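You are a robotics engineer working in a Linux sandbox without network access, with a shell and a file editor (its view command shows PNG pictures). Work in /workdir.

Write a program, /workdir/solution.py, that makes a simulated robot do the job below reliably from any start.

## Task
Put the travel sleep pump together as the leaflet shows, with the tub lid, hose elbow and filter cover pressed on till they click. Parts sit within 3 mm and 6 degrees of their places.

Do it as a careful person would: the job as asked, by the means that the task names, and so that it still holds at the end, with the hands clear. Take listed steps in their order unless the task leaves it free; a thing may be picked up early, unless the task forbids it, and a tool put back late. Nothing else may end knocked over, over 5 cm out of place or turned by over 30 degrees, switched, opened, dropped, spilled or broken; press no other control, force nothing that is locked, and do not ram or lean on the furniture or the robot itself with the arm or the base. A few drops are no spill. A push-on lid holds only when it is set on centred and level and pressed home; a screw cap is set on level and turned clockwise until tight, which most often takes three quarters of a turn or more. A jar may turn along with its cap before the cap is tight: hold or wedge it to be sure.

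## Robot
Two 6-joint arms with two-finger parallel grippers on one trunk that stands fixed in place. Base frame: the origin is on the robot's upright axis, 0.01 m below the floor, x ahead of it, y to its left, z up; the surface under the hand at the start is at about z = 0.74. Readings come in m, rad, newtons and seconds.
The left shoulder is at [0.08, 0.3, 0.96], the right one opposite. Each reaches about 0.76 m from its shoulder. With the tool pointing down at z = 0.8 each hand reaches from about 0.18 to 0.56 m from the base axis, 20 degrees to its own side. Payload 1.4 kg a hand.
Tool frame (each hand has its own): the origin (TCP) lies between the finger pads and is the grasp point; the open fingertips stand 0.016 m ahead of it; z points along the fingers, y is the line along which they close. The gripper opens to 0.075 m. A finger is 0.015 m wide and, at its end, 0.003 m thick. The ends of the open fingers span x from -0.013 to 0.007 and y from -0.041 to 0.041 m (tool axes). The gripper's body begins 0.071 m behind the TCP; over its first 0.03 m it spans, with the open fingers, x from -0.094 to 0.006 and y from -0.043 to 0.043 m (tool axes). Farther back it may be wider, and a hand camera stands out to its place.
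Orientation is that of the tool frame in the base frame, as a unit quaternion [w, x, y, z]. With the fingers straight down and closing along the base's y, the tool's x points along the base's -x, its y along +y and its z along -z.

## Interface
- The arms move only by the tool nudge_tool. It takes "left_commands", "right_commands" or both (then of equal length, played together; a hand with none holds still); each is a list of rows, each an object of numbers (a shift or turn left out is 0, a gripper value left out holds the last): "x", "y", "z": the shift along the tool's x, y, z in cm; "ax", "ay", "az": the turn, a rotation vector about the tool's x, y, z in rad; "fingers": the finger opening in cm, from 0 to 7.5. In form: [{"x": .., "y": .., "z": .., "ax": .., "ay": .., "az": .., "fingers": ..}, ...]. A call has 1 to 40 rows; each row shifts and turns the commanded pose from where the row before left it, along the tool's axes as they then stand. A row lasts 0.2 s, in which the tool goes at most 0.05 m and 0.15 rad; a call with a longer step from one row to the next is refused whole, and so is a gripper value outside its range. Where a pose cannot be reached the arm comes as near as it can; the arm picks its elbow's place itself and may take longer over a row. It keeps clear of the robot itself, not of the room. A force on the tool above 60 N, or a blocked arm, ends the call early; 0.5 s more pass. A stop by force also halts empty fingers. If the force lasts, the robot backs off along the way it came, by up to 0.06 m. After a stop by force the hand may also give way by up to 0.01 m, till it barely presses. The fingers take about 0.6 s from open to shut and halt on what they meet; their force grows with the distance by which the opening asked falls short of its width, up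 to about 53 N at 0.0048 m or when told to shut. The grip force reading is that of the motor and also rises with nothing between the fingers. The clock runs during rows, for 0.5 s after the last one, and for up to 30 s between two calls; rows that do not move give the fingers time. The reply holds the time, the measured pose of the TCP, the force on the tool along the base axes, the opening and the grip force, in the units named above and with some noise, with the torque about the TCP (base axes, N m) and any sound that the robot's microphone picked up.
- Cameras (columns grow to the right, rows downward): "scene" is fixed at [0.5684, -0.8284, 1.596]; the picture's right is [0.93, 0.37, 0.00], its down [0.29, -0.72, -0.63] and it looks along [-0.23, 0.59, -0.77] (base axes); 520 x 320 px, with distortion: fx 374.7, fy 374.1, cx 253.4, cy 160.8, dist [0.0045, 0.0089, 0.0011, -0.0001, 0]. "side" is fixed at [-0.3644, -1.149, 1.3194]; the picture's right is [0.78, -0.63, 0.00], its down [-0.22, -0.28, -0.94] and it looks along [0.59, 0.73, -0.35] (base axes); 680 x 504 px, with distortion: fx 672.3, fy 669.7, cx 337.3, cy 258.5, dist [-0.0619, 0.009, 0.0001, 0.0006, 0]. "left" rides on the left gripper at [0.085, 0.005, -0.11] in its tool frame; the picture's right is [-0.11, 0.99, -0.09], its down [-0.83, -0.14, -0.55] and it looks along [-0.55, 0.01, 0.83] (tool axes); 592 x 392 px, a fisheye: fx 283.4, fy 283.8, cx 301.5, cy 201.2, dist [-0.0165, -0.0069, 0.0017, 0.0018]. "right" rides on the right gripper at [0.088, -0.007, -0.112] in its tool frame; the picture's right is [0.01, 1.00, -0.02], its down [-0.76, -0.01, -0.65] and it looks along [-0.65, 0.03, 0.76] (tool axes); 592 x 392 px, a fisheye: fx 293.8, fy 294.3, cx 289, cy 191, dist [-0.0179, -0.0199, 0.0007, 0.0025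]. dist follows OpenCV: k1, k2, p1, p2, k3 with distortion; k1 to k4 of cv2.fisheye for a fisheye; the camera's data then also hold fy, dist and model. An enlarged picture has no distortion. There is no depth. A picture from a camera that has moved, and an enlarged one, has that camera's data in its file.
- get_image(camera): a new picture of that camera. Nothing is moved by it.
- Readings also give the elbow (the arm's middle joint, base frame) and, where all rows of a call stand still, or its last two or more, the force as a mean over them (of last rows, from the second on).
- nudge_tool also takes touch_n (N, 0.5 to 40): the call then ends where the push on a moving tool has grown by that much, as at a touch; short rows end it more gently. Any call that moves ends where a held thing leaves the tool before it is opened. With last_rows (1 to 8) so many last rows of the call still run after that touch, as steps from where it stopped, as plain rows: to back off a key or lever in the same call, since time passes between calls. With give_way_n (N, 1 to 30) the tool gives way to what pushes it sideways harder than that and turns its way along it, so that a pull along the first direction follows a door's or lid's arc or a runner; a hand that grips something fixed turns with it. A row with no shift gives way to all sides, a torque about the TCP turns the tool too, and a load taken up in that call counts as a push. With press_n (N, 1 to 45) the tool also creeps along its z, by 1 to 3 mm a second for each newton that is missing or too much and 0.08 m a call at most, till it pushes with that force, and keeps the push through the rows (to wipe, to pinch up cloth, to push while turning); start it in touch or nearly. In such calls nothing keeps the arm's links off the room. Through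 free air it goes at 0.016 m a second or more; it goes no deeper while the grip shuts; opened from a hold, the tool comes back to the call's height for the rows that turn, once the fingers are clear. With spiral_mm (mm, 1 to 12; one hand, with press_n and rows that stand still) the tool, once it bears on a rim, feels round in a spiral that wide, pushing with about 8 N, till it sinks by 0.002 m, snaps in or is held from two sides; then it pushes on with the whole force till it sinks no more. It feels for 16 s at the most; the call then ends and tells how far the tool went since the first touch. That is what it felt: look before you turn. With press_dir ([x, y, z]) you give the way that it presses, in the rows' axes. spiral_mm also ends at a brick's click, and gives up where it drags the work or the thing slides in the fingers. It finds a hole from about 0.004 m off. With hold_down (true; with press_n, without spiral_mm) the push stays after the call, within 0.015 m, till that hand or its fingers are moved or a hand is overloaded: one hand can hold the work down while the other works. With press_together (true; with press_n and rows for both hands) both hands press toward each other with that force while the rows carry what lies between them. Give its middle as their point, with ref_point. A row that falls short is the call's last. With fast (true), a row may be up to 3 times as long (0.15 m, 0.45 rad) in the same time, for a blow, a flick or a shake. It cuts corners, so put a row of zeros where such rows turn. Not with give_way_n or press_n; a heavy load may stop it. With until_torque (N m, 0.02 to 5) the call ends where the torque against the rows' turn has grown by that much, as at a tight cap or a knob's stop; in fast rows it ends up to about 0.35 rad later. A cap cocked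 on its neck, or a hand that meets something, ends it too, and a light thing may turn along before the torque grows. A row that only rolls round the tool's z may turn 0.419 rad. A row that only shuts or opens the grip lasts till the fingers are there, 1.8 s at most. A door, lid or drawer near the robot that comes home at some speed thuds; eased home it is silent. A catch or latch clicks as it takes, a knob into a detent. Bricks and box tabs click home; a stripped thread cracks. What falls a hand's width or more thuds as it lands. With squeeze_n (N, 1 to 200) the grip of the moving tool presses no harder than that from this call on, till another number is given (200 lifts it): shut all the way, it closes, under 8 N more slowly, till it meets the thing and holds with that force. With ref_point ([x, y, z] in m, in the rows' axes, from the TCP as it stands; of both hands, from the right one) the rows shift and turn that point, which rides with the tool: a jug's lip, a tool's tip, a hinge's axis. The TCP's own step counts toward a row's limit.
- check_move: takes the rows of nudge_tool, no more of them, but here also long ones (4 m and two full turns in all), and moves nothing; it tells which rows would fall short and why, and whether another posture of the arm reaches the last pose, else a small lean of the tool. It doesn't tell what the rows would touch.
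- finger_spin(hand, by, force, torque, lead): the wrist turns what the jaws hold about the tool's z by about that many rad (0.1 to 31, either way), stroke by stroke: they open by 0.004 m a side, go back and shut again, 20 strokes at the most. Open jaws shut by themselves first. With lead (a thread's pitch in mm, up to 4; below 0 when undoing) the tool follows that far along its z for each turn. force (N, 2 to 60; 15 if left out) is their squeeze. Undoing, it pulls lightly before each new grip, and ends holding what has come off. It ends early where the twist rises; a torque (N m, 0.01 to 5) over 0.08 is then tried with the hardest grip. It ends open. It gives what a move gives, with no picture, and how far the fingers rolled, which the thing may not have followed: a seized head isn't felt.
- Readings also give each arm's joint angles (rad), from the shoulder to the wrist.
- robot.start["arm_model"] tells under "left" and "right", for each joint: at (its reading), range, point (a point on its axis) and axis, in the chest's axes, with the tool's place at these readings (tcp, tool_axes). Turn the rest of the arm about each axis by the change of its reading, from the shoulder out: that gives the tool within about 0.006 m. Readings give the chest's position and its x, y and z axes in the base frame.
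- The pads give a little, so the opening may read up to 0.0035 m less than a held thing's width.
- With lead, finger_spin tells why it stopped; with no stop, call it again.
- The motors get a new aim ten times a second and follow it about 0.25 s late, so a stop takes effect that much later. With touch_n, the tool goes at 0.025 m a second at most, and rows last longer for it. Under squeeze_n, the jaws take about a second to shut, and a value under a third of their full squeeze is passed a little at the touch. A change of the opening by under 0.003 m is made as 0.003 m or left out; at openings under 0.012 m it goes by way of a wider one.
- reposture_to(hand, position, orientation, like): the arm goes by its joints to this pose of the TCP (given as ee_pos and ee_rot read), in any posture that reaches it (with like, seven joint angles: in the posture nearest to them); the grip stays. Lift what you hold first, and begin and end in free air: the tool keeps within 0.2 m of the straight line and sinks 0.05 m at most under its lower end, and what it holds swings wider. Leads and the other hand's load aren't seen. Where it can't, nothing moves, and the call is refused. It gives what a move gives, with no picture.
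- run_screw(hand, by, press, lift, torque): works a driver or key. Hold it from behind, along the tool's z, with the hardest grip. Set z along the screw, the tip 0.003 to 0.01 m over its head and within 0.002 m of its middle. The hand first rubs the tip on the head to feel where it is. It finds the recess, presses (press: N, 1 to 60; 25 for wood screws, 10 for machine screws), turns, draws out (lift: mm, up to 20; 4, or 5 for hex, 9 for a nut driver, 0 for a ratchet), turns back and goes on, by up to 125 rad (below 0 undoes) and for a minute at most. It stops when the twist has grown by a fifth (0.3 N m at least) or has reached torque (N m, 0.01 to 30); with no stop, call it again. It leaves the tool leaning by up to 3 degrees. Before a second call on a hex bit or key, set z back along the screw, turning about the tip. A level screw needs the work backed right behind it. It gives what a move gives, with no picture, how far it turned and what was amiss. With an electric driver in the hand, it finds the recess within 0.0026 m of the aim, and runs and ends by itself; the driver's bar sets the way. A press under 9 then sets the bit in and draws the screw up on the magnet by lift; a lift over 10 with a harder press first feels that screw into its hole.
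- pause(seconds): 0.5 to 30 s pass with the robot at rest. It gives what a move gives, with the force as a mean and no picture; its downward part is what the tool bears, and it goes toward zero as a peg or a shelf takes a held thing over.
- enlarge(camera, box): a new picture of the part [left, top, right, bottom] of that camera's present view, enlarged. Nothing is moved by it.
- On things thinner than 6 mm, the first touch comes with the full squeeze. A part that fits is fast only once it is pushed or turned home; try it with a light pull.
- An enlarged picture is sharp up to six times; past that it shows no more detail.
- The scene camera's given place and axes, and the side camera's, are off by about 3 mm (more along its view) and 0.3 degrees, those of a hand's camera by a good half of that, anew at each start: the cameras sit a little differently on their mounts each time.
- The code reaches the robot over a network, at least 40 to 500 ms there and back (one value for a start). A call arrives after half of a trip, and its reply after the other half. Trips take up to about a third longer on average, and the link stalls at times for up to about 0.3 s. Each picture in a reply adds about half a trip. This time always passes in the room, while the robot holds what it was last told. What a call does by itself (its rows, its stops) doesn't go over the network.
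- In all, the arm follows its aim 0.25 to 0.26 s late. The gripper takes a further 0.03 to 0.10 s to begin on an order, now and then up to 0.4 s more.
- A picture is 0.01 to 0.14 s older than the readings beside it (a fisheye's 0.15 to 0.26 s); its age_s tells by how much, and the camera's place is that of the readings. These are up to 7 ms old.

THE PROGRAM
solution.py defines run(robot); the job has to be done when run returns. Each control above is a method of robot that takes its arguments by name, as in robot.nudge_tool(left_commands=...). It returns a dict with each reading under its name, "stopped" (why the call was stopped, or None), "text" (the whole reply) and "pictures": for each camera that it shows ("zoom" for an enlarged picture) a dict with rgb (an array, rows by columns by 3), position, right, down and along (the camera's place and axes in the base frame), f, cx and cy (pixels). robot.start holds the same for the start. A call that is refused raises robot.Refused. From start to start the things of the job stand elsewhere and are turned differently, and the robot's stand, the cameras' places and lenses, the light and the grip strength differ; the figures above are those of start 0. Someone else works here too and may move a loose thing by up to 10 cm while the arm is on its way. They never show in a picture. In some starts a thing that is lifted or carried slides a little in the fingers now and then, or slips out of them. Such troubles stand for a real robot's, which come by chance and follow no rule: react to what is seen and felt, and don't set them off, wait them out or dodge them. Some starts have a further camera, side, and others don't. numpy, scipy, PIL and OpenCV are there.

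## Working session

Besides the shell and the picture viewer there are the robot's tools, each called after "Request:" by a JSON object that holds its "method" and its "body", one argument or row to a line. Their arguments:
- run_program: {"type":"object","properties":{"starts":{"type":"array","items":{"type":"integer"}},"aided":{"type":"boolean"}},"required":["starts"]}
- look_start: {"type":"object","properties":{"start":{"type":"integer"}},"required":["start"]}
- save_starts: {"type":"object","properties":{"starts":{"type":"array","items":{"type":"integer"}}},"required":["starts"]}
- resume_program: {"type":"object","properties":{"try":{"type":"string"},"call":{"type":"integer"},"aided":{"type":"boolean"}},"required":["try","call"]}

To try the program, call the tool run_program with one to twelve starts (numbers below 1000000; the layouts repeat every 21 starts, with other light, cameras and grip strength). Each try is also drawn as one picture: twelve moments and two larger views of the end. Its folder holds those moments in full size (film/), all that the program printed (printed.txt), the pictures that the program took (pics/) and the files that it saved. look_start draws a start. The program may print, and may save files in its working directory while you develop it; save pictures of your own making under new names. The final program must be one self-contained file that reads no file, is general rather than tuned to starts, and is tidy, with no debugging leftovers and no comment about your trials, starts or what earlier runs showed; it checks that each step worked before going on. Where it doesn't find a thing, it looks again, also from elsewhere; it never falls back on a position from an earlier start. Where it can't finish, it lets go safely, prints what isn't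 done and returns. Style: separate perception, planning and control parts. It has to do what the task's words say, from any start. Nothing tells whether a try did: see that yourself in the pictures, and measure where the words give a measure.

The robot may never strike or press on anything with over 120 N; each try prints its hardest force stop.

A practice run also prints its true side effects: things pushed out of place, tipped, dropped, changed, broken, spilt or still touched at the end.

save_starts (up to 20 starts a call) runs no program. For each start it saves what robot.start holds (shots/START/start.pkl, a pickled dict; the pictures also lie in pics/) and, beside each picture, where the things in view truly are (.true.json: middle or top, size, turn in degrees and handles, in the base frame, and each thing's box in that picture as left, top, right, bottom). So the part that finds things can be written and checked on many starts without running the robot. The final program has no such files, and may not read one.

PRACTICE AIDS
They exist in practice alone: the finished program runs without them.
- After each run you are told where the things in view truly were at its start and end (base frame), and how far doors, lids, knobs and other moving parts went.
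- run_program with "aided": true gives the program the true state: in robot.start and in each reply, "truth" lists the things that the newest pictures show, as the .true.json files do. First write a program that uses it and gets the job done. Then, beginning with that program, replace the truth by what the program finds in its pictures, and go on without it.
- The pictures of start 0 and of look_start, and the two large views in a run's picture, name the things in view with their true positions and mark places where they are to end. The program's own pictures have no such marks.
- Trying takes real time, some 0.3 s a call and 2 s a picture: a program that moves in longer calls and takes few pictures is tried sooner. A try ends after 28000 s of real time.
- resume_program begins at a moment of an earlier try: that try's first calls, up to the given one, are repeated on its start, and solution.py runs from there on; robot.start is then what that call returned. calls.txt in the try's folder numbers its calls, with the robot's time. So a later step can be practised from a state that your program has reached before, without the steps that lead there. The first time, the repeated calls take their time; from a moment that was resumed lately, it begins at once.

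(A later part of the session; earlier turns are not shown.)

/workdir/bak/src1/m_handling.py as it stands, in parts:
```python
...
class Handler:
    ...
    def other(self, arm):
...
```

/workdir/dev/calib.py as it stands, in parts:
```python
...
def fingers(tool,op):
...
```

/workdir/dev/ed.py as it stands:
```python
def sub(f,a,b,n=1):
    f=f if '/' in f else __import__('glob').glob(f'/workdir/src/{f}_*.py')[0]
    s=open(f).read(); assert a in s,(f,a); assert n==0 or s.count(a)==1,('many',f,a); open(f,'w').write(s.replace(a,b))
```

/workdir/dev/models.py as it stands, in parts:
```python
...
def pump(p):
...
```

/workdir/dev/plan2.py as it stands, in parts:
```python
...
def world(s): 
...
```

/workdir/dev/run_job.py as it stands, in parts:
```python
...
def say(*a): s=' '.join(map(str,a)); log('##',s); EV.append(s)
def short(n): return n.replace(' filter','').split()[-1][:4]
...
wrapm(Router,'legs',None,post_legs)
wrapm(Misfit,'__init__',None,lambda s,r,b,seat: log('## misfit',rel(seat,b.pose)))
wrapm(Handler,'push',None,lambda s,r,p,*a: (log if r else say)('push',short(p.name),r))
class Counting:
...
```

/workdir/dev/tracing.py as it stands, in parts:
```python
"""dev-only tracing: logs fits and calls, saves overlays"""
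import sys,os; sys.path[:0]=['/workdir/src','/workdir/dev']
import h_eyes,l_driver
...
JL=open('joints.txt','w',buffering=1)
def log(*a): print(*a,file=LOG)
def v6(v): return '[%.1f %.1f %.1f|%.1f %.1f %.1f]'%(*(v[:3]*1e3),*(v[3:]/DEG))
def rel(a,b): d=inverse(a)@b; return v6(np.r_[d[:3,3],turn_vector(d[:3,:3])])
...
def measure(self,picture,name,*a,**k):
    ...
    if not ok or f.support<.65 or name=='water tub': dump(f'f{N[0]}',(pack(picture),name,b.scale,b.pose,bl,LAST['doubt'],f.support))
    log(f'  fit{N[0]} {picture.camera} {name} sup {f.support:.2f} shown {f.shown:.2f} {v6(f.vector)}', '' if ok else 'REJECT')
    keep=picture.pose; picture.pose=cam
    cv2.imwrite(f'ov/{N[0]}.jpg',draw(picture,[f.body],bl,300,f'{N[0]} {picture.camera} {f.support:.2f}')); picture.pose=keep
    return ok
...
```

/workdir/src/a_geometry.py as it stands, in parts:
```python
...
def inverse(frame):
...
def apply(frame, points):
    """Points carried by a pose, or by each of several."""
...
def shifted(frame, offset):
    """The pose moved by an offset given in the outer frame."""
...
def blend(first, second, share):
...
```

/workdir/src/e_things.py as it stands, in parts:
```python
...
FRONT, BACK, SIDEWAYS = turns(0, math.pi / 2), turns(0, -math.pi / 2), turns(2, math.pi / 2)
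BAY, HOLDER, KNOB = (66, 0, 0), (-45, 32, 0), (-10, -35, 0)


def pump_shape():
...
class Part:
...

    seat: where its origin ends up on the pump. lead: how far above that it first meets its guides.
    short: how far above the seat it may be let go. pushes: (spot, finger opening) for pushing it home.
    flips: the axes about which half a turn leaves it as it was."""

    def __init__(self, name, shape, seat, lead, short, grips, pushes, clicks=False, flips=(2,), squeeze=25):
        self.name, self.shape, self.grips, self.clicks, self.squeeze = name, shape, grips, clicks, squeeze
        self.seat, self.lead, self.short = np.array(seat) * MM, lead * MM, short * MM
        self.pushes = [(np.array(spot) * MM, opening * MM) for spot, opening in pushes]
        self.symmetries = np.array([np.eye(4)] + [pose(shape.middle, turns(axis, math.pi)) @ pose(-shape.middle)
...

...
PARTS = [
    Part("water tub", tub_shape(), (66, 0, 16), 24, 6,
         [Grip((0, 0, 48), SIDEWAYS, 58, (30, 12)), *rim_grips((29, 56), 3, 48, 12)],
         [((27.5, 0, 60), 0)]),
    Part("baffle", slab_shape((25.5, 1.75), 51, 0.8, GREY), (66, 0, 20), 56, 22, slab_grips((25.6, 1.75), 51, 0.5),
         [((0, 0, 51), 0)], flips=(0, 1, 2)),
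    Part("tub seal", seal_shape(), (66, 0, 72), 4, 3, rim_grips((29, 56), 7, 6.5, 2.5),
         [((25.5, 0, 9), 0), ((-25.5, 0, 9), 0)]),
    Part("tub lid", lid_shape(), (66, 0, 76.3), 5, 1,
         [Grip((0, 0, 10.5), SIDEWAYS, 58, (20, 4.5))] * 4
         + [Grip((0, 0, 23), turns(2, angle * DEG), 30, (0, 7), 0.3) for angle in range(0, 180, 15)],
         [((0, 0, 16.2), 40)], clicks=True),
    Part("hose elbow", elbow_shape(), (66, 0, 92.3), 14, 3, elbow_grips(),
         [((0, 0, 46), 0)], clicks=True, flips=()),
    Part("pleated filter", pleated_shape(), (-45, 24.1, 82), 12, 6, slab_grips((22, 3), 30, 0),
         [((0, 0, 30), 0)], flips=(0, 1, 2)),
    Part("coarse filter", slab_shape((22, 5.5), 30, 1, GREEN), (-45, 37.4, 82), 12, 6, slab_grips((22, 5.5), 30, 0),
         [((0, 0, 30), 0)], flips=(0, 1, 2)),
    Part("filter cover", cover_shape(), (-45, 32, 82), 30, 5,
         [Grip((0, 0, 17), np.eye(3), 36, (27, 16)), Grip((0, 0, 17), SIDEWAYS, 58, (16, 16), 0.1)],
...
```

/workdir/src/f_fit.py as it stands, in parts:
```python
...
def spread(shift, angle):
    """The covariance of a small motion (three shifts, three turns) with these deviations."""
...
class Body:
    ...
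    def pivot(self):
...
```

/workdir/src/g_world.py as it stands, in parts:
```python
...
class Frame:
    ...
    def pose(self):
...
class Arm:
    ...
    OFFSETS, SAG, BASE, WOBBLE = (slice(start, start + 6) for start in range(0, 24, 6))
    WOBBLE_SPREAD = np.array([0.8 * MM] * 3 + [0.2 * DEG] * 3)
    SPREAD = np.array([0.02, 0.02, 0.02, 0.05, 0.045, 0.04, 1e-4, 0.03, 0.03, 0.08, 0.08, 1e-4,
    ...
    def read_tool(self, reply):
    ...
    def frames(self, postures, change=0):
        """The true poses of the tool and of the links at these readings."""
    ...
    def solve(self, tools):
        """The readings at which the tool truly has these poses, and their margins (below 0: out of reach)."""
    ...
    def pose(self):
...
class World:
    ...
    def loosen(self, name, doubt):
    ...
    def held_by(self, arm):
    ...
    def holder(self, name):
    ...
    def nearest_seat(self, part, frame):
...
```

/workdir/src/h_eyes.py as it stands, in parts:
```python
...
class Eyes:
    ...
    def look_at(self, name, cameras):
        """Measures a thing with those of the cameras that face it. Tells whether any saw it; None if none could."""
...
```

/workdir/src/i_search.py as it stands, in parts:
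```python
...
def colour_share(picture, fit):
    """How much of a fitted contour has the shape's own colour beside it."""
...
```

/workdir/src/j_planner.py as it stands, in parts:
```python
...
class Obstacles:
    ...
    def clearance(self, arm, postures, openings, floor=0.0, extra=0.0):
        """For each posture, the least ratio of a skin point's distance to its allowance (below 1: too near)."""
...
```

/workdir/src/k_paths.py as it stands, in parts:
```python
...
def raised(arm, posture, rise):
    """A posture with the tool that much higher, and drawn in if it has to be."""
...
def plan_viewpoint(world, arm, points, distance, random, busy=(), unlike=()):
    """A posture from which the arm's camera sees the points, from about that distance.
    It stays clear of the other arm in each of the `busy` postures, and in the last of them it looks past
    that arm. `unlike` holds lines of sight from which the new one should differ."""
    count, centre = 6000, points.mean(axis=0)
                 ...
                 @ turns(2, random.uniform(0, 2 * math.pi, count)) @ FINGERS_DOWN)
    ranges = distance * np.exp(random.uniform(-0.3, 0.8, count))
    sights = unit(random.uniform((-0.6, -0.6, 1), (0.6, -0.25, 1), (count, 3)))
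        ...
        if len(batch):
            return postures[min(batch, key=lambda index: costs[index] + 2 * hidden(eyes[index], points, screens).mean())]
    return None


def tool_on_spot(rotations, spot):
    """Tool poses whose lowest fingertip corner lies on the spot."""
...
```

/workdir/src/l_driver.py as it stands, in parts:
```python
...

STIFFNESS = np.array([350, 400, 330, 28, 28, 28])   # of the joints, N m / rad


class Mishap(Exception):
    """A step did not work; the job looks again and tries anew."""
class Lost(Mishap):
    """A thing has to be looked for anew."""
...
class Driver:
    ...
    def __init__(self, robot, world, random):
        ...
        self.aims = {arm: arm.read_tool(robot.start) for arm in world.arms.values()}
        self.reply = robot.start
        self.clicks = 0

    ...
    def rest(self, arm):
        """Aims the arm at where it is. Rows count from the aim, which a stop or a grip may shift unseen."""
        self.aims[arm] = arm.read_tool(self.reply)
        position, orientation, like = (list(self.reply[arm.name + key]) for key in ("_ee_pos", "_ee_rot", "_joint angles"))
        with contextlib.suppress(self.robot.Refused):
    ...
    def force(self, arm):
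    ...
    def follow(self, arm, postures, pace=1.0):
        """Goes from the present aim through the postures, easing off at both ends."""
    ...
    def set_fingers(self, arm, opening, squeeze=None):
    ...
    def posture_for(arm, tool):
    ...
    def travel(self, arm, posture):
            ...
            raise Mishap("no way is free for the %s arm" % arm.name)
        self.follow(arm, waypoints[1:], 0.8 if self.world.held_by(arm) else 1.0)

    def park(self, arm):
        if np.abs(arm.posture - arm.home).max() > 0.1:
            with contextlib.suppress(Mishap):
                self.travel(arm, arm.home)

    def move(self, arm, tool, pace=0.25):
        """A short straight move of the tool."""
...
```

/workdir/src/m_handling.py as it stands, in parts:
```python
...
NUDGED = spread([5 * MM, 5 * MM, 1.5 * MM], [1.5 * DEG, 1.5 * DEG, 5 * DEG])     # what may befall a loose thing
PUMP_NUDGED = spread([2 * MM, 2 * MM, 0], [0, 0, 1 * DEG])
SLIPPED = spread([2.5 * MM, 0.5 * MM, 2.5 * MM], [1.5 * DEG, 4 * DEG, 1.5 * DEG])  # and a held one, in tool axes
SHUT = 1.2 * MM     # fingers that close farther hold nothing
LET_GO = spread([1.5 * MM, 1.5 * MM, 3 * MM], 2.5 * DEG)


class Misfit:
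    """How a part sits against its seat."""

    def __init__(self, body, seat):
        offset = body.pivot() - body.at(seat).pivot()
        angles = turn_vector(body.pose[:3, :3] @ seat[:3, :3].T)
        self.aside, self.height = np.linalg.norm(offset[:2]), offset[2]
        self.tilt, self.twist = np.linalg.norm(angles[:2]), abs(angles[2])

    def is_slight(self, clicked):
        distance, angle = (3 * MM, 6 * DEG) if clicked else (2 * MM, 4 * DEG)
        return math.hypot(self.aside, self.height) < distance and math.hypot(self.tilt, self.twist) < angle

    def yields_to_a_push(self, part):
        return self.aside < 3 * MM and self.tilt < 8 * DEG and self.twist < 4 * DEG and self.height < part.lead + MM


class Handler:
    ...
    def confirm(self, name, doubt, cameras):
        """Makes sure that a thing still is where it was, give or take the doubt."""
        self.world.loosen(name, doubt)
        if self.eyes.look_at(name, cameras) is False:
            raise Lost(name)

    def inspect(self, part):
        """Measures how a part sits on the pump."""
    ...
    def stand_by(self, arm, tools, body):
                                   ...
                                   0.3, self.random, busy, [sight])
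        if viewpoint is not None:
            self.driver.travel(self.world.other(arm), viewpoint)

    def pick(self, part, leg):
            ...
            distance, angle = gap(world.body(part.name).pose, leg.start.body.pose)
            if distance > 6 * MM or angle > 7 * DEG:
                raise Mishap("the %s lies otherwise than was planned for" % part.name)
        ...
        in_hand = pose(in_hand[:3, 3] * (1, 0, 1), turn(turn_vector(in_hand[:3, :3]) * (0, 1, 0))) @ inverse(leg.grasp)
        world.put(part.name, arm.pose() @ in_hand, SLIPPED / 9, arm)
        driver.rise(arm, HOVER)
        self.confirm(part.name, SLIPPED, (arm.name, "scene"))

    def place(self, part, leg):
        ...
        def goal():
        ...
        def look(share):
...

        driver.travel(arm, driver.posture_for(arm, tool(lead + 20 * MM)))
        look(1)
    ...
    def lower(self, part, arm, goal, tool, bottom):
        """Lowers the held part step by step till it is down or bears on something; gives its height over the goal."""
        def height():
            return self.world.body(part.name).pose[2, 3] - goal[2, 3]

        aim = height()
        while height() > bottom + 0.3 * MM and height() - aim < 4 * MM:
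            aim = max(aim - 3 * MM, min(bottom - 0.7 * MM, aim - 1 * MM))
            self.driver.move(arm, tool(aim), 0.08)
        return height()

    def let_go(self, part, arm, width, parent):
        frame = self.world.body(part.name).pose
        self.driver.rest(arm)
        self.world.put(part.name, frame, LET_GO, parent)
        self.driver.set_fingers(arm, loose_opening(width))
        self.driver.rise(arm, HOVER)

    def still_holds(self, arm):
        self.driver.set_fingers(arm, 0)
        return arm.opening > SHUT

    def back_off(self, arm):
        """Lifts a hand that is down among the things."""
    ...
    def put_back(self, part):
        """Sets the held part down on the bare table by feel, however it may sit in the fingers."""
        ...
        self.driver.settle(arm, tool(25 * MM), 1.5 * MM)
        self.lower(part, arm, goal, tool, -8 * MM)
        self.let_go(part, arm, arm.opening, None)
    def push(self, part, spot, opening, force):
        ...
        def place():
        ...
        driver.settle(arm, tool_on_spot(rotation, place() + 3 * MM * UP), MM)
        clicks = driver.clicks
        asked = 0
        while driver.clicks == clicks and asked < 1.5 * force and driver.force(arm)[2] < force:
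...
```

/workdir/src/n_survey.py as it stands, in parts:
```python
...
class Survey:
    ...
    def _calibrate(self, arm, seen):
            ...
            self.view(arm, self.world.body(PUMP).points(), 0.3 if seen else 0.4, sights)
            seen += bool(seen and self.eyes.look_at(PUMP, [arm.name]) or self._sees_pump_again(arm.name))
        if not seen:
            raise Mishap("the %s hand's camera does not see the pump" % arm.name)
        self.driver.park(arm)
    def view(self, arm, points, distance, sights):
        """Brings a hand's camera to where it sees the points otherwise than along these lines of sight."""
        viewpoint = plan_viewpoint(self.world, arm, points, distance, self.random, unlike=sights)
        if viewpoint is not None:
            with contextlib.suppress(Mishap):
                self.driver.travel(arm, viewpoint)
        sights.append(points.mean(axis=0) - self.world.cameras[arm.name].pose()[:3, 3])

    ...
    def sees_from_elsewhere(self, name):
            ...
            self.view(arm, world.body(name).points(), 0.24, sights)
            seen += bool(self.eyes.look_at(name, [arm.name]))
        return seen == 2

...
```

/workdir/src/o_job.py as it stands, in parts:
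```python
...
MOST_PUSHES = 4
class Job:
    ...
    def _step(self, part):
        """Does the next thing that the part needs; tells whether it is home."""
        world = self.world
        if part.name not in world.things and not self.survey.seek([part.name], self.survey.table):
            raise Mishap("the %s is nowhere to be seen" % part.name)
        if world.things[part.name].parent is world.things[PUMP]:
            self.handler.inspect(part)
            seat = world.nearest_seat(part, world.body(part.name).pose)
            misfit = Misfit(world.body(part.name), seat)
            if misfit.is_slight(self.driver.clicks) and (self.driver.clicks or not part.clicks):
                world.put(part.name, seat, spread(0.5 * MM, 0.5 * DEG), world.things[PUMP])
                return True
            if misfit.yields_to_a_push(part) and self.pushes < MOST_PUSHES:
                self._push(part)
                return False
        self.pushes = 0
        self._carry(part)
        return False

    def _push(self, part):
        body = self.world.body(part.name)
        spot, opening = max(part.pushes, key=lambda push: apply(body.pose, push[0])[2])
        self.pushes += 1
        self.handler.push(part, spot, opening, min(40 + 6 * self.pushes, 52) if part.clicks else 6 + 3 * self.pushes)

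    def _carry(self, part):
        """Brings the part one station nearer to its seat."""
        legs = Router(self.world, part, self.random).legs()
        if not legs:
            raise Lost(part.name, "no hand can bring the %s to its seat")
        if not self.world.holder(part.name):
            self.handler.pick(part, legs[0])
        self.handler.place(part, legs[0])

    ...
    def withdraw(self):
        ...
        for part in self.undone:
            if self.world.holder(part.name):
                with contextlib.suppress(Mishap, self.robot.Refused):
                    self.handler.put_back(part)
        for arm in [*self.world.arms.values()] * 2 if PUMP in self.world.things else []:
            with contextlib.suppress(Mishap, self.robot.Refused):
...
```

```bash
cd /workdir && python - <<'EOF'
import sys,re; sys.path.insert(0,'/workdir/dev')
from ed import sub
s=open('src/l_driver.py').read()
s=s[:s.index('    def move(self')]+'''    def move(self, arm, tool, pace=0.25, level_only=False):
        """A short straight move of the tool. What the readings then miss trims the aim of the next one."""
        start = arm.pose()
        shares = np.linspace(0, 1, 2 + int(gap(start, tool)[0] / (15 * MM)))[1:]
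        self.follow(arm, [self.posture_for(arm, blend(start, tool, share)) + self.trims[arm] for share in shares], pace)
        if level_only:
            tool = shifted(tool, (arm.pose()[2, 3] - tool[2, 3]) * UP)
        self.trims[arm] = np.clip(0.9 * self.trims[arm] + 0.55 * (arm.solve(tool)[0] - arm.posture), -MOST_TRIM, MOST_TRIM)

    def settle(self, arm, tool, tolerance=0.8 * MM, tries=7):
        """Moves through free air till the readings show the tool at the pose."""
        for _ in range(tries):
            self.move(arm, tool)
            miss = (arm.pose()[:3, 3] - tool[:3, 3]) * (1, 1, 0.6)
            if np.linalg.norm(miss) < tolerance and gap(arm.pose(), tool)[1] < tolerance / (55 * MM):
                return
            if self.force(arm)[2] > 10:
                raise Mishap("the %s hand met something" % arm.name)

    def rise(self, arm, height):
        """Goes straight up, or as nearly so as the arm's reach allows."""
        self.follow(arm, [raised(arm, arm.posture, share * height) for share in (0.25, 0.5, 1)], 0.35)
        self.trims[arm] = np.zeros(6)

    def lower(self, arm, tool):
        """Comes straight down toward a pose till the tool is there or bears on something; tells how far above it that is."""
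        height = aim = arm.pose()[2, 3] - tool[2, 3]
        while height > 0.3 * MM and height - aim < (2.5 if self.force(arm)[2] > 6 else 5) * MM:
            aim = max(aim - 2.5 * MM, min(-0.7 * MM, aim - MM))
            self.move(arm, shifted(tool, aim * UP), 0.08, level_only=True)
            height = arm.pose()[2, 3] - tool[2, 3]
        return height

    def press(self, arm, spot, force, depth):
        """Pushes a spot that the tool bears on straight down, till it clicks, has sunk that far or stands the force.

        The joints are soft, so each is aimed as far ahead as its share of the force will bend it back."""
        tool, clicks = arm.pose(), self.clicks
        point = apply(inverse(tool), spot)
        sunk, extra = 0.0, np.zeros(3)
        for level in [*np.linspace(8, force, math.ceil(force / 5)), force, force]:
            posture = self.posture_for(arm, shifted(tool, -sunk * UP))
            levers = arm.kinematics.levers(posture, point)
            aim = posture + self.trims[arm] - levers @ (level * UP + extra) / STIFFNESS
            self.follow(arm, [np.clip(aim, *arm.kinematics.limits.T)], 0.15)
            extra = np.clip(extra + 0.45 * (level * UP - self.force(arm)), -0.5 * level, 0.5 * level)
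            offset = apply(arm.frames(arm.posture + levers @ self.force(arm) / UNREAD_STIFFNESS)[0], point) - spot
            sunk = np.clip(-offset[2], 0, depth)
            if self.clicks > clicks or sunk == depth or np.linalg.norm(offset[:2]) > 6 * MM:
                break
        self.follow(arm, [self.posture_for(arm, shifted(tool, -sunk * UP)) + self.trims[arm]], 0.25)
'''
open('src/l_driver.py','w').write(s)
sub('l','''STIFFNESS = np.array([350, 400, 330, 28, 28, 28])   # of the joints, N m / rad
''','''STIFFNESS = np.array([230, 260, 330, 14, 14, 14])               # of the joints, in N m / rad
UNREAD_STIFFNESS = np.array([750, 750, 2000, 200, 200, 200])    # of that part of their give which the readings miss
MOST_TRIM = np.array([0.012, 0.015, 0.025, 0.04, 0.04, 0.04])
''')
sub('l','''        self.reply = robot.start
''','''        self.trims = {arm: np.zeros(6) for arm in world.arms.values()}
        self.reply = robot.start
''')
sub('l','''        self.aims[arm] = arm.read_tool(self.reply)
''','''        self.aims[arm], self.trims[arm] = arm.read_tool(self.reply), np.zeros(6)
''')
sub('l','''else 1.0)

    def park''','''else 1.0)
        self.trims[arm] = np.zeros(6)

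    def park''')

s=open('src/m_handling.py').read()
a,b=s.index('        driver.travel(arm, driver.posture_for(arm, tool(lead + 20 * MM)))'),s.index('    def let_go')
s=s[:a]+'''        def height():
            return world.body(part.name).pose[2, 3] - goal()[2, 3]

        driver.travel(arm, driver.posture_for(arm, tool(lead + 20 * MM)))
        look(1)
        for attempt in range(4):
            driver.settle(arm, tool(lead + 5 * MM), 1.2 * MM)
            look(0.5 if attempt else 0.1)
            driver.settle(arm, tool(lead + 2.5 * MM), 0.6 * MM)
            driver.lower(arm, tool(leg.short if leg.end.seat else -6 * MM))
            if not leg.end.seat or height() < part.guided * world.scale:
                break
            driver.move(arm, tool(lead + 5 * MM))
        else:
            raise Mishap("the %s does not go into its guides" % part.name)
        depth = height() - leg.short + (5 * MM if part.clicks and not leg.short else 0)
        if leg.end.seat and part.tight and depth > MM:
            driver.press(arm, world.body(part.name).pivot(), GRIPPING_PUSH, depth)
        self.let_go(part, arm, leg.width, world.things[PUMP] if leg.end.seat else None)

'''+s[b:]
a=s.index('        clicks = driver.clicks\n')
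s=s[:a]+'''        depth = Misfit(world, part).height + 6 * MM
        rest = driver.lower(arm, tool_on_spot(rotation, place() - depth * UP))
        driver.press(arm, place() + (rest - depth) * UP, force, max(rest, 0))
        world.loosen(part.name, LET_GO + spread([0, 0, depth / 2], 0))
        driver.move(arm, shifted(arm.pose(), 5 * MM * UP), 0.15)
        driver.rise(arm, 30 * MM)
'''
open('src/m_handling.py','w').write(s)
sub('m','self.lower(part, arm, goal, tool, -8 * MM)','self.driver.lower(arm, tool(-8 * MM))')
sub('m','''SHUT = 1.2 * MM     # fingers that close farther hold nothing
LET_GO = spread([1.5 * MM, 1.5 * MM, 3 * MM], 2.5 * DEG)
''','''LET_GO = spread([1.5 * MM, 1.5 * MM, 3 * MM], 2 * DEG)
SHUT = 1.2 * MM         # fingers that close farther hold nothing
GRIPPING_PUSH = 34      # the most newtons with which a part is pushed while it is still held
''')
sub('m','[1.5 * DEG, 4 * DEG, 1.5 * DEG])','[1 * DEG, 4 * DEG, 1 * DEG])')
sub('m','''    def __init__(self, body, seat):
''','''    def __init__(self, world, part):
        body = world.body(part.name)
        self.seat = seat = world.nearest_seat(part, body.pose)
''')
sub('m','''        self.world.loosen(name, doubt)
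        if self.eyes.look_at(name, cameras) is False:
            raise Lost(name)
''','''        for share in (0.2, 1):
            self.world.loosen(name, share * doubt)
            if self.eyes.look_at(name, cameras) is not False:
                return
        raise Lost(name)
''')
sub('m','distance > 6 * MM or angle > 7 * DEG','distance > 8 * MM or angle > 7 * DEG')
sub('m','''        world.put(part.name, arm.pose() @ in_hand, SLIPPED / 9, arm)
        driver.rise(arm, HOVER)
''','''        lift = HOVER + part.lead * bool(world.things[part.name].parent)
        world.put(part.name, arm.pose() @ in_hand, SLIPPED / 9, arm)
        driver.rise(arm, lift)
''')
sub('m','''    def is_slight(self, clicked):
        distance, angle = (3 * MM, 6 * DEG) if clicked else (2 * MM, 4 * DEG)
        return math.hypot(self.aside, self.height) < distance and math.hypot(self.tilt, self.twist) < angle

    def yields_to_a_push(self, part):
        return self.aside < 3 * MM and self.tilt < 8 * DEG and self.twist < 4 * DEG and self.height < part.lead + MM
''','''        self.guided = (self.aside < 3.5 * MM and self.height < part.guided * world.scale
                       and self.tilt < 10 * DEG and self.twist < 4 * DEG)

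    def share_of_tolerance(self):
        return max(math.hypot(self.aside, self.height) / (3 * MM), math.hypot(self.tilt, self.twist) / (6 * DEG))
''')
sub('m','''abs(angles[2])

        self.guided''','''abs(angles[2])
        self.guided''')
s=open('src/o_job.py').read()
a,b=s.index('            self.handler.inspect(part)\n'),s.index('    def _carry')
s=s[:a]+'''            self.handler.inspect(part)
            if not self._is_home(part) and not Misfit(world, part).guided:
                self.survey.sees_from_elsewhere(part.name)
            if self._is_home(part):
                world.put(part.name, Misfit(world, part).seat, spread(0.5 * MM, 0.5 * DEG), world.things[PUMP])
                return True
            if Misfit(world, part).guided and (part.tight or self.pushes < MOST_PUSHES) or self.driver.clicks:
                self._push(part)
                return False
        self.pushes = 0
        self._carry(part)
        return False

    def _is_home(self, part):
        """A part that may still sink has to sit better than the task asks, since the measure has its errors."""
        is_fast = self.driver.clicks or self.pushes >= MOST_PUSHES
        return ((self.driver.clicks or not part.clicks)
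                and Misfit(self.world, part).share_of_tolerance() < (1 if is_fast else 0.6))

    def _push(self, part):
        body = self.world.body(part.name)
        spots = [(apply(flip, spot), opening) for spot, opening in part.pushes for flip in part.symmetries]
        spot, opening = max(spots, key=lambda push: apply(body.pose, push[0])[2])
        self.pushes += 1
        self.handler.push(part, spot, opening, min(43 + 4 * self.pushes, 52) if part.tight else 6 + 4 * self.pushes)

'''+s[b:]
open('src/o_job.py','w').write(s)
sub('o','''        world = self.world
        lost = trouble.name if isinstance(trouble, Lost) else None
        for arm in world.arms.values():
            if world.held_by(arm) and not self.handler.still_holds(arm):
                world.put(part.name, world.body(part.name).pose, NUDGED)
                lost = part.name
            self.handler.back_off(arm)
''','''        world = self.world
        lost = part.name if self.handler.has_dropped(part) else trouble.name if isinstance(trouble, Lost) else None
        for arm in world.arms.values():
            self.handler.back_off(arm)
''')
sub('o','''            if self.world.holder(part.name):
                with contextlib.suppress(Mishap, self.robot.Refused):
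                    self.handler.put_back(part)''','''            with contextlib.suppress(Mishap, self.robot.Refused):
                if not self.handler.has_dropped(part) and self.world.holder(part.name):
                    self.handler.put_back(part)''')
sub('m','''    def still_holds(self, arm):
        self.driver.set_fingers(arm, 0)
        return arm.opening > SHUT
''','''    def has_dropped(self, part):
        """Feels whether a part that was held has left the fingers."""
        arm = self.world.holder(part.name)
        if arm:
            self.driver.set_fingers(arm, 0)
            if arm.opening < SHUT:
                self.world.put(part.name, self.world.body(part.name).pose, NUDGED)
                return True
        return False
''')
sub('e','''    seat: where its origin ends up on the pump. lead: how far above that it first meets its guides.
    short: how far above the seat it may be let go. pushes: (spot, finger opening) for pushing it home.
    flips: the axes about which half a turn leaves it as it was."""

    def __init__(self, name, shape, seat, lead, short, grips, pushes, clicks=False, flips=(2,), squeeze=25):
        self.name, self.shape, self.grips, self.clicks, self.squeeze = name, shape, grips, clicks, squeeze
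        self.seat, self.lead, self.short = np.array(seat) * MM, lead * MM, short * MM
''','''    seat: where its origin ends up on the pump. heights: how far above that it may first touch something,
    is within its guides, and may be let go. pushes: (spot, finger opening) for pushing it home.
    flips: the axes about which half a turn leaves it as it was."""

    def __init__(self, name, shape, seat, heights, grips, pushes, fit=LOOSE, flips=(2,), squeeze=25):
        self.name, self.shape, self.grips, self.squeeze = name, shape, grips, squeeze
        self.tight, self.clicks = fit != LOOSE, fit == CLICKS
        self.seat = np.array(seat) * MM
        self.lead, self.guided, self.short = np.array(heights) * MM
''')
sub('e','''KNOB = (66, 0, 0), (-45, 32, 0), (-10, -35, 0)
''','''KNOB = (66, 0, 0), (-45, 32, 0), (-10, -35, 0)
LOOSE, TIGHT, CLICKS = range(3)
''')
sub('e','(66, 0, 16), 24, 6,','(66, 0, 16), (24, 18, 6),')
sub('e','(66, 0, 20), 56, 22,','(66, 0, 20), (56, 30, 22),')
sub('e','(66, 0, 72), 4, 3,','(66, 0, 72.3), (4, 4.5, 3),')
sub('e','[((25.5, 0, 9), 0), ((-25.5, 0, 9), 0)]','[((25.5, 0, 9), 0)]')
sub('e','(66, 0, 76.3), 5, 1,','(66, 0, 77.5), (5, 4.5, 1),')
sub('e','(66, 0, 92.3), 14, 3,','(66, 0, 93.7), (14, 10, 3),')
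sub('e','24.1, 82), 12, 6,','24.1, 82), (12, 11, 6),')
sub('e','37.4, 82), 12, 6,','37.4, 82), (12, 11, 6),')
sub('e','[((0, 0, 30), 0)], flips','[((0, 0, 30), 0)], TIGHT, flips',0)
sub('e','(-45, 32, 82), 30, 5,','(-45, 32, 82.6), (30, 8, 5),')
sub('e','clicks=True','CLICKS',0)
sub('g','[0.8 * MM] * 3 + [0.2 * DEG] * 3','[1.5 * MM] * 3 + [0.35 * DEG] * 3')
sub('k','''    ranges = distance * np.exp''','''    ranges = distance * np.exp''')
sub('k','''.mean())]
    return None
''','''.mean())]
    retreats = arm.home + np.outer(np.linspace(-0.8, 0.8, 9), (1, 0, 0, 0, 0, 0)) - (0, 0.3, 0, 0, 0, 0)
    return retreats[np.argmax(obstacles.clearance(arm, retreats, WIDEST, extra=15 * MM))]
''')
sub('k','''    that arm. `unlike` holds lines of sight from which the new one should differ."""''','''    that arm. `unlike` holds lines of sight from which the new one should differ. Failing that, it only keeps away."""''')
sub('m','''        if viewpoint is not None:
            self.driver.travel(self.world.other(arm), viewpoint)''','''        self.driver.travel(self.world.other(arm), viewpoint)''')
sub('n','''        viewpoint = plan_viewpoint(self.world, arm, points, distance, self.random, unlike=sights)
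        if viewpoint is not None:
            with contextlib.suppress(Mishap):
                self.driver.travel(arm, viewpoint)
''','''        with contextlib.suppress(Mishap):
            self.driver.travel(arm, plan_viewpoint(self.world, arm, points, distance, self.random, unlike=sights))
''')
sub('n','''            seen += bool(self.eyes.look_at(name, [arm.name]))
''','''            self.eyes.look_at(PUMP, [arm.name])
            seen += bool(self.eyes.look_at(name, [arm.name]))
''')
# tracing
sub('dev/run_job.py',"lambda s,r,b,seat: log('## misfit',rel(seat,b.pose)))","lambda s,r,w,p: LAST.get('mf')!=(t:=rel(s.seat,w.body(p.name).pose)) and (LAST.update(mf=t),log('## misfit',t)))")
sub('dev/run_job.py',"lambda s,r,p,*a: (log if r else say)('push',short(p.name),r))","lambda s,r,p,*a: say('push',short(p.name)))")
sub('dev/tracing.py',"shown {f.shown:.2f} {v6(f.vector)}'","shown {f.shown:.2f} {v6(f.vector)} r{f.all_round:.2f} c{colour_share(picture,f) if f.shown else 0:.2f}'")
sub('dev/tracing.py',"    keep=picture.pose;","    if ok and name==PUMP and picture.camera in HANDS: print('SEEN',picture.camera,*np.round(np.r_[self.world.arms[picture.camera].posture,(inverse(cam)@f.body.pose)[:3].ravel(),b.scale,f.shown],5),file=JL)\n    keep=picture.pose;")
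EOF
cd /tmp/t && python -c "
import sys; sys.path[:0]=['/workdir/src','/workdir/dev']
import run_job"
```

```text
(no output)
```

Request:
{"method": "run_program", "body": {
  "starts": [44,46,47,48]
}}

```text
start 44: the program ran to its end; ended at 986 s after 679 calls; force stops 0; side effects: none; picture: runs/028_start44/film.png
truly, at the start (base frame, m): travel sleep pump middle [0.431, 0.038, 0.781], turned 163.0 degrees; water tub middle [0.418, -0.364, 0.773], turned 92.0 degrees; baffle middle [0.601, -0.248, 0.768], turned -30.0 degrees; tub seal middle [0.48, -0.215, 0.755], turned -81.0 degrees; pleated filter middle [0.449, 0.235, 0.758], turned -123.0 degrees; coarse filter middle [0.615, 0.285, 0.758], turned 160.0 degrees; tub lid middle [0.588, -0.316, 0.77], turned -74.0 degrees; hose elbow middle [0.458, 0.359, 0.756], turned 88.0 degrees; filter cover middle [0.586, 0.362, 0.76], turned 110.0 degrees; parts board middle [0.537, 0.294, 0.744], turned -85.0 degrees; parts board middle [0.547, -0.281, 0.746], turned -92.0 degrees
truly, at the end (base frame, m): travel sleep pump middle [0.431, 0.038, 0.781], turned 163.0 degrees; water tub middle [0.369, 0.057, 0.78], turned 163.0 degrees; baffle middle [0.369, 0.057, 0.78], turned -17.0 degrees; tub seal middle [0.369, 0.057, 0.81], turned -18.0 degrees; pleated filter middle [0.466, 0.002, 0.83], turned 163.0 degrees; coarse filter middle [0.462, -0.011, 0.83], turned -17.0 degrees; tub lid middle [0.369, 0.057, 0.826], turned -18.0 degrees; hose elbow middle [0.366, 0.047, 0.849], turned 162.0 degrees; filter cover middle [0.464, -0.006, 0.832], turned -17.0 degrees; parts board middle [0.537, 0.294, 0.744], turned -85.0 degrees; parts board middle [0.547, -0.281, 0.746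], turned -92.0 degrees
The pump is put together.
push baff; push seal; elbox2; push coar; push coar; push cove
cpu 145 mem 375 calls 679

start 46: the program ran to its end; ended at 999 s after 610 calls; force stops 0; side effects: none; picture: runs/028_start46/film.png
truly, at the start (base frame, m): travel sleep pump middle [0.444, -0.019, 0.776], turned 126.0 degrees; water tub middle [0.424, 0.182, 0.767], turned 166.0 degrees; baffle middle [0.573, 0.328, 0.763], turned -27.0 degrees; tub seal middle [0.444, 0.315, 0.751], turned 92.0 degrees; pleated filter middle [0.436, -0.325, 0.753], turned 19.0 degrees; coarse filter middle [0.653, 0.319, 0.746], turned -97.0 degrees; tub lid middle [0.587, 0.259, 0.765], turned 101.0 degrees; hose elbow middle [0.575, -0.261, 0.751], turned 75.0 degrees; filter cover middle [0.482, -0.226, 0.755], turned 131.0 degrees; parts board middle [0.524, 0.272, 0.742], turned -86.0 degrees; parts board middle [0.531, -0.291, 0.74], turned -91.0 degrees
truly, at the end (base frame, m): travel sleep pump middle [0.444, -0.019, 0.776], turned 126.0 degrees; water tub middle [0.408, 0.031, 0.775], turned -54.0 degrees; baffle middle [0.408, 0.031, 0.775], turned -54.0 degrees; tub seal middle [0.408, 0.031, 0.804], turned 126.0 degrees; pleated filter middle [0.451, -0.066, 0.823], turned 127.0 degrees; coarse filter middle [0.441, -0.074, 0.824], turned -53.0 degrees; tub lid middle [0.408, 0.031, 0.819], turned 126.0 degrees; hose elbow middle [0.4, 0.026, 0.841], turned 126.0 degrees; filter cover middle [0.445, -0.071, 0.825], turned -53.0 degrees; parts board middle [0.524, 0.272, 0.742], turned -86.0 degrees; parts board middle [0.531, -0.291, 0.74], turned -91.0 degrees
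The pump is put together.
push seal; elbox2; coarx2
cpu 205 mem 382 calls 610

start 47: the program ran to its end; ended at 987 s after 655 calls; force stops 0; side effects: none; picture: runs/028_start47/film.png
truly, at the start (base frame, m): travel sleep pump middle [0.447, 0.105, 0.775], turned 88.0 degrees; water tub middle [0.702, 0.344, 0.766], turned -176.0 degrees; baffle middle [0.534, 0.312, 0.762], turned 144.0 degrees; tub seal middle [0.643, 0.242, 0.749], turned 78.0 degrees; pleated filter middle [0.543, -0.193, 0.751], turned -33.0 degrees; coarse filter middle [0.418, -0.332, 0.751], turned -164.0 degrees; tub lid middle [0.571, 0.381, 0.763], turned 69.0 degrees; hose elbow middle [0.541, -0.324, 0.749], turned -59.0 degrees; filter cover middle [0.421, -0.278, 0.753], turned -75.0 degrees; parts board middle [0.466, -0.242, 0.737], turned 83.0 degrees
truly, at the end (base frame, m): travel sleep pump middle [0.447, 0.105, 0.775], turned 88.0 degrees; water tub middle [0.449, 0.17, 0.774], turned 88.0 degrees; baffle middle [0.449, 0.17, 0.773], turned 88.0 degrees; tub seal middle [0.449, 0.17, 0.804], turned 88.0 degrees; pleated filter middle [0.422, 0.061, 0.824], turned 88.0 degrees; coarse filter middle [0.409, 0.061, 0.824], turned -91.0 degrees; tub lid middle [0.449, 0.17, 0.82], turned 88.0 degrees; hose elbow middle [0.439, 0.17, 0.843], turned 88.0 degrees; filter cover middle [0.414, 0.061, 0.826], turned 88.0 degrees; parts board middle [0.466, -0.242, 0.737], turned 83.0 degrees
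The pump is put together.
push baff; push baff; push baff; push baff; elbox2
cpu 116 mem 385 calls 655

start 48: the program ran to its end; ended at 1047 s after 737 calls; force stops 0; side effects: none; picture: runs/028_start48/film.png
truly, at the start (base frame, m): travel sleep pump middle [0.467, 0.075, 0.768], turned -156.0 degrees; water tub middle [0.526, -0.279, 0.76], turned -95.0 degrees; baffle middle [0.646, -0.154, 0.756], turned -58.0 degrees; tub seal middle [0.554, -0.193, 0.743], turned 91.0 degrees; pleated filter middle [0.418, 0.317, 0.746], turned 135.0 degrees; coarse filter middle [0.379, 0.326, 0.746], turned -71.0 degrees; tub lid middle [0.678, -0.247, 0.756], turned -4.0 degrees; hose elbow middle [0.43, 0.466, 0.743], turned 107.0 degrees; filter cover middle [0.599, 0.307, 0.748], turned 88.0 degrees; parts board middle [0.502, 0.358, 0.732], turned -101.0 degrees
truly, at the end (base frame, m): travel sleep pump middle [0.467, 0.075, 0.768], turned -156.0 degrees; water tub middle [0.409, 0.05, 0.768], turned 25.0 degrees; baffle middle [0.41, 0.05, 0.767], turned 25.0 degrees; tub seal middle [0.409, 0.05, 0.797], turned -156.0 degrees; pleated filter middle [0.515, 0.072, 0.816], turned -156.0 degrees; coarse filter middle [0.521, 0.06, 0.816], turned -156.0 degrees; tub lid middle [0.409, 0.05, 0.812], turned 24.0 degrees; hose elbow middle [0.413, 0.041, 0.834], turned -156.0 degrees; filter cover middle [0.518, 0.065, 0.818], turned 24.0 degrees; parts board middle [0.502, 0.358, 0.732], turned -101.0 degrees
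The pump is put together.
! [170] the baffle is not where it was; push baff; push baff; push seal; push lid; push lid; push plea; push coar
cpu 99 mem 365 calls 737
```

```bash
cd /workdir && mkdir -p bak/c5 && cp -r src dev bak/c5/ && wc -l src/*.py
```

```text
    96 src/a_geometry.py
    96 src/b_arm.py
    54 src/c_camera.py
   148 src/d_shape.py
   266 src/e_things.py
   186 src/f_fit.py
   191 src/g_world.py
    93 src/h_eyes.py
   243 src/i_search.py
   271 src/j_planner.py
   118 src/k_paths.py
   154 src/l_driver.py
   193 src/m_handling.py
   123 src/n_survey.py
   114 src/o_job.py
  2346 total
```

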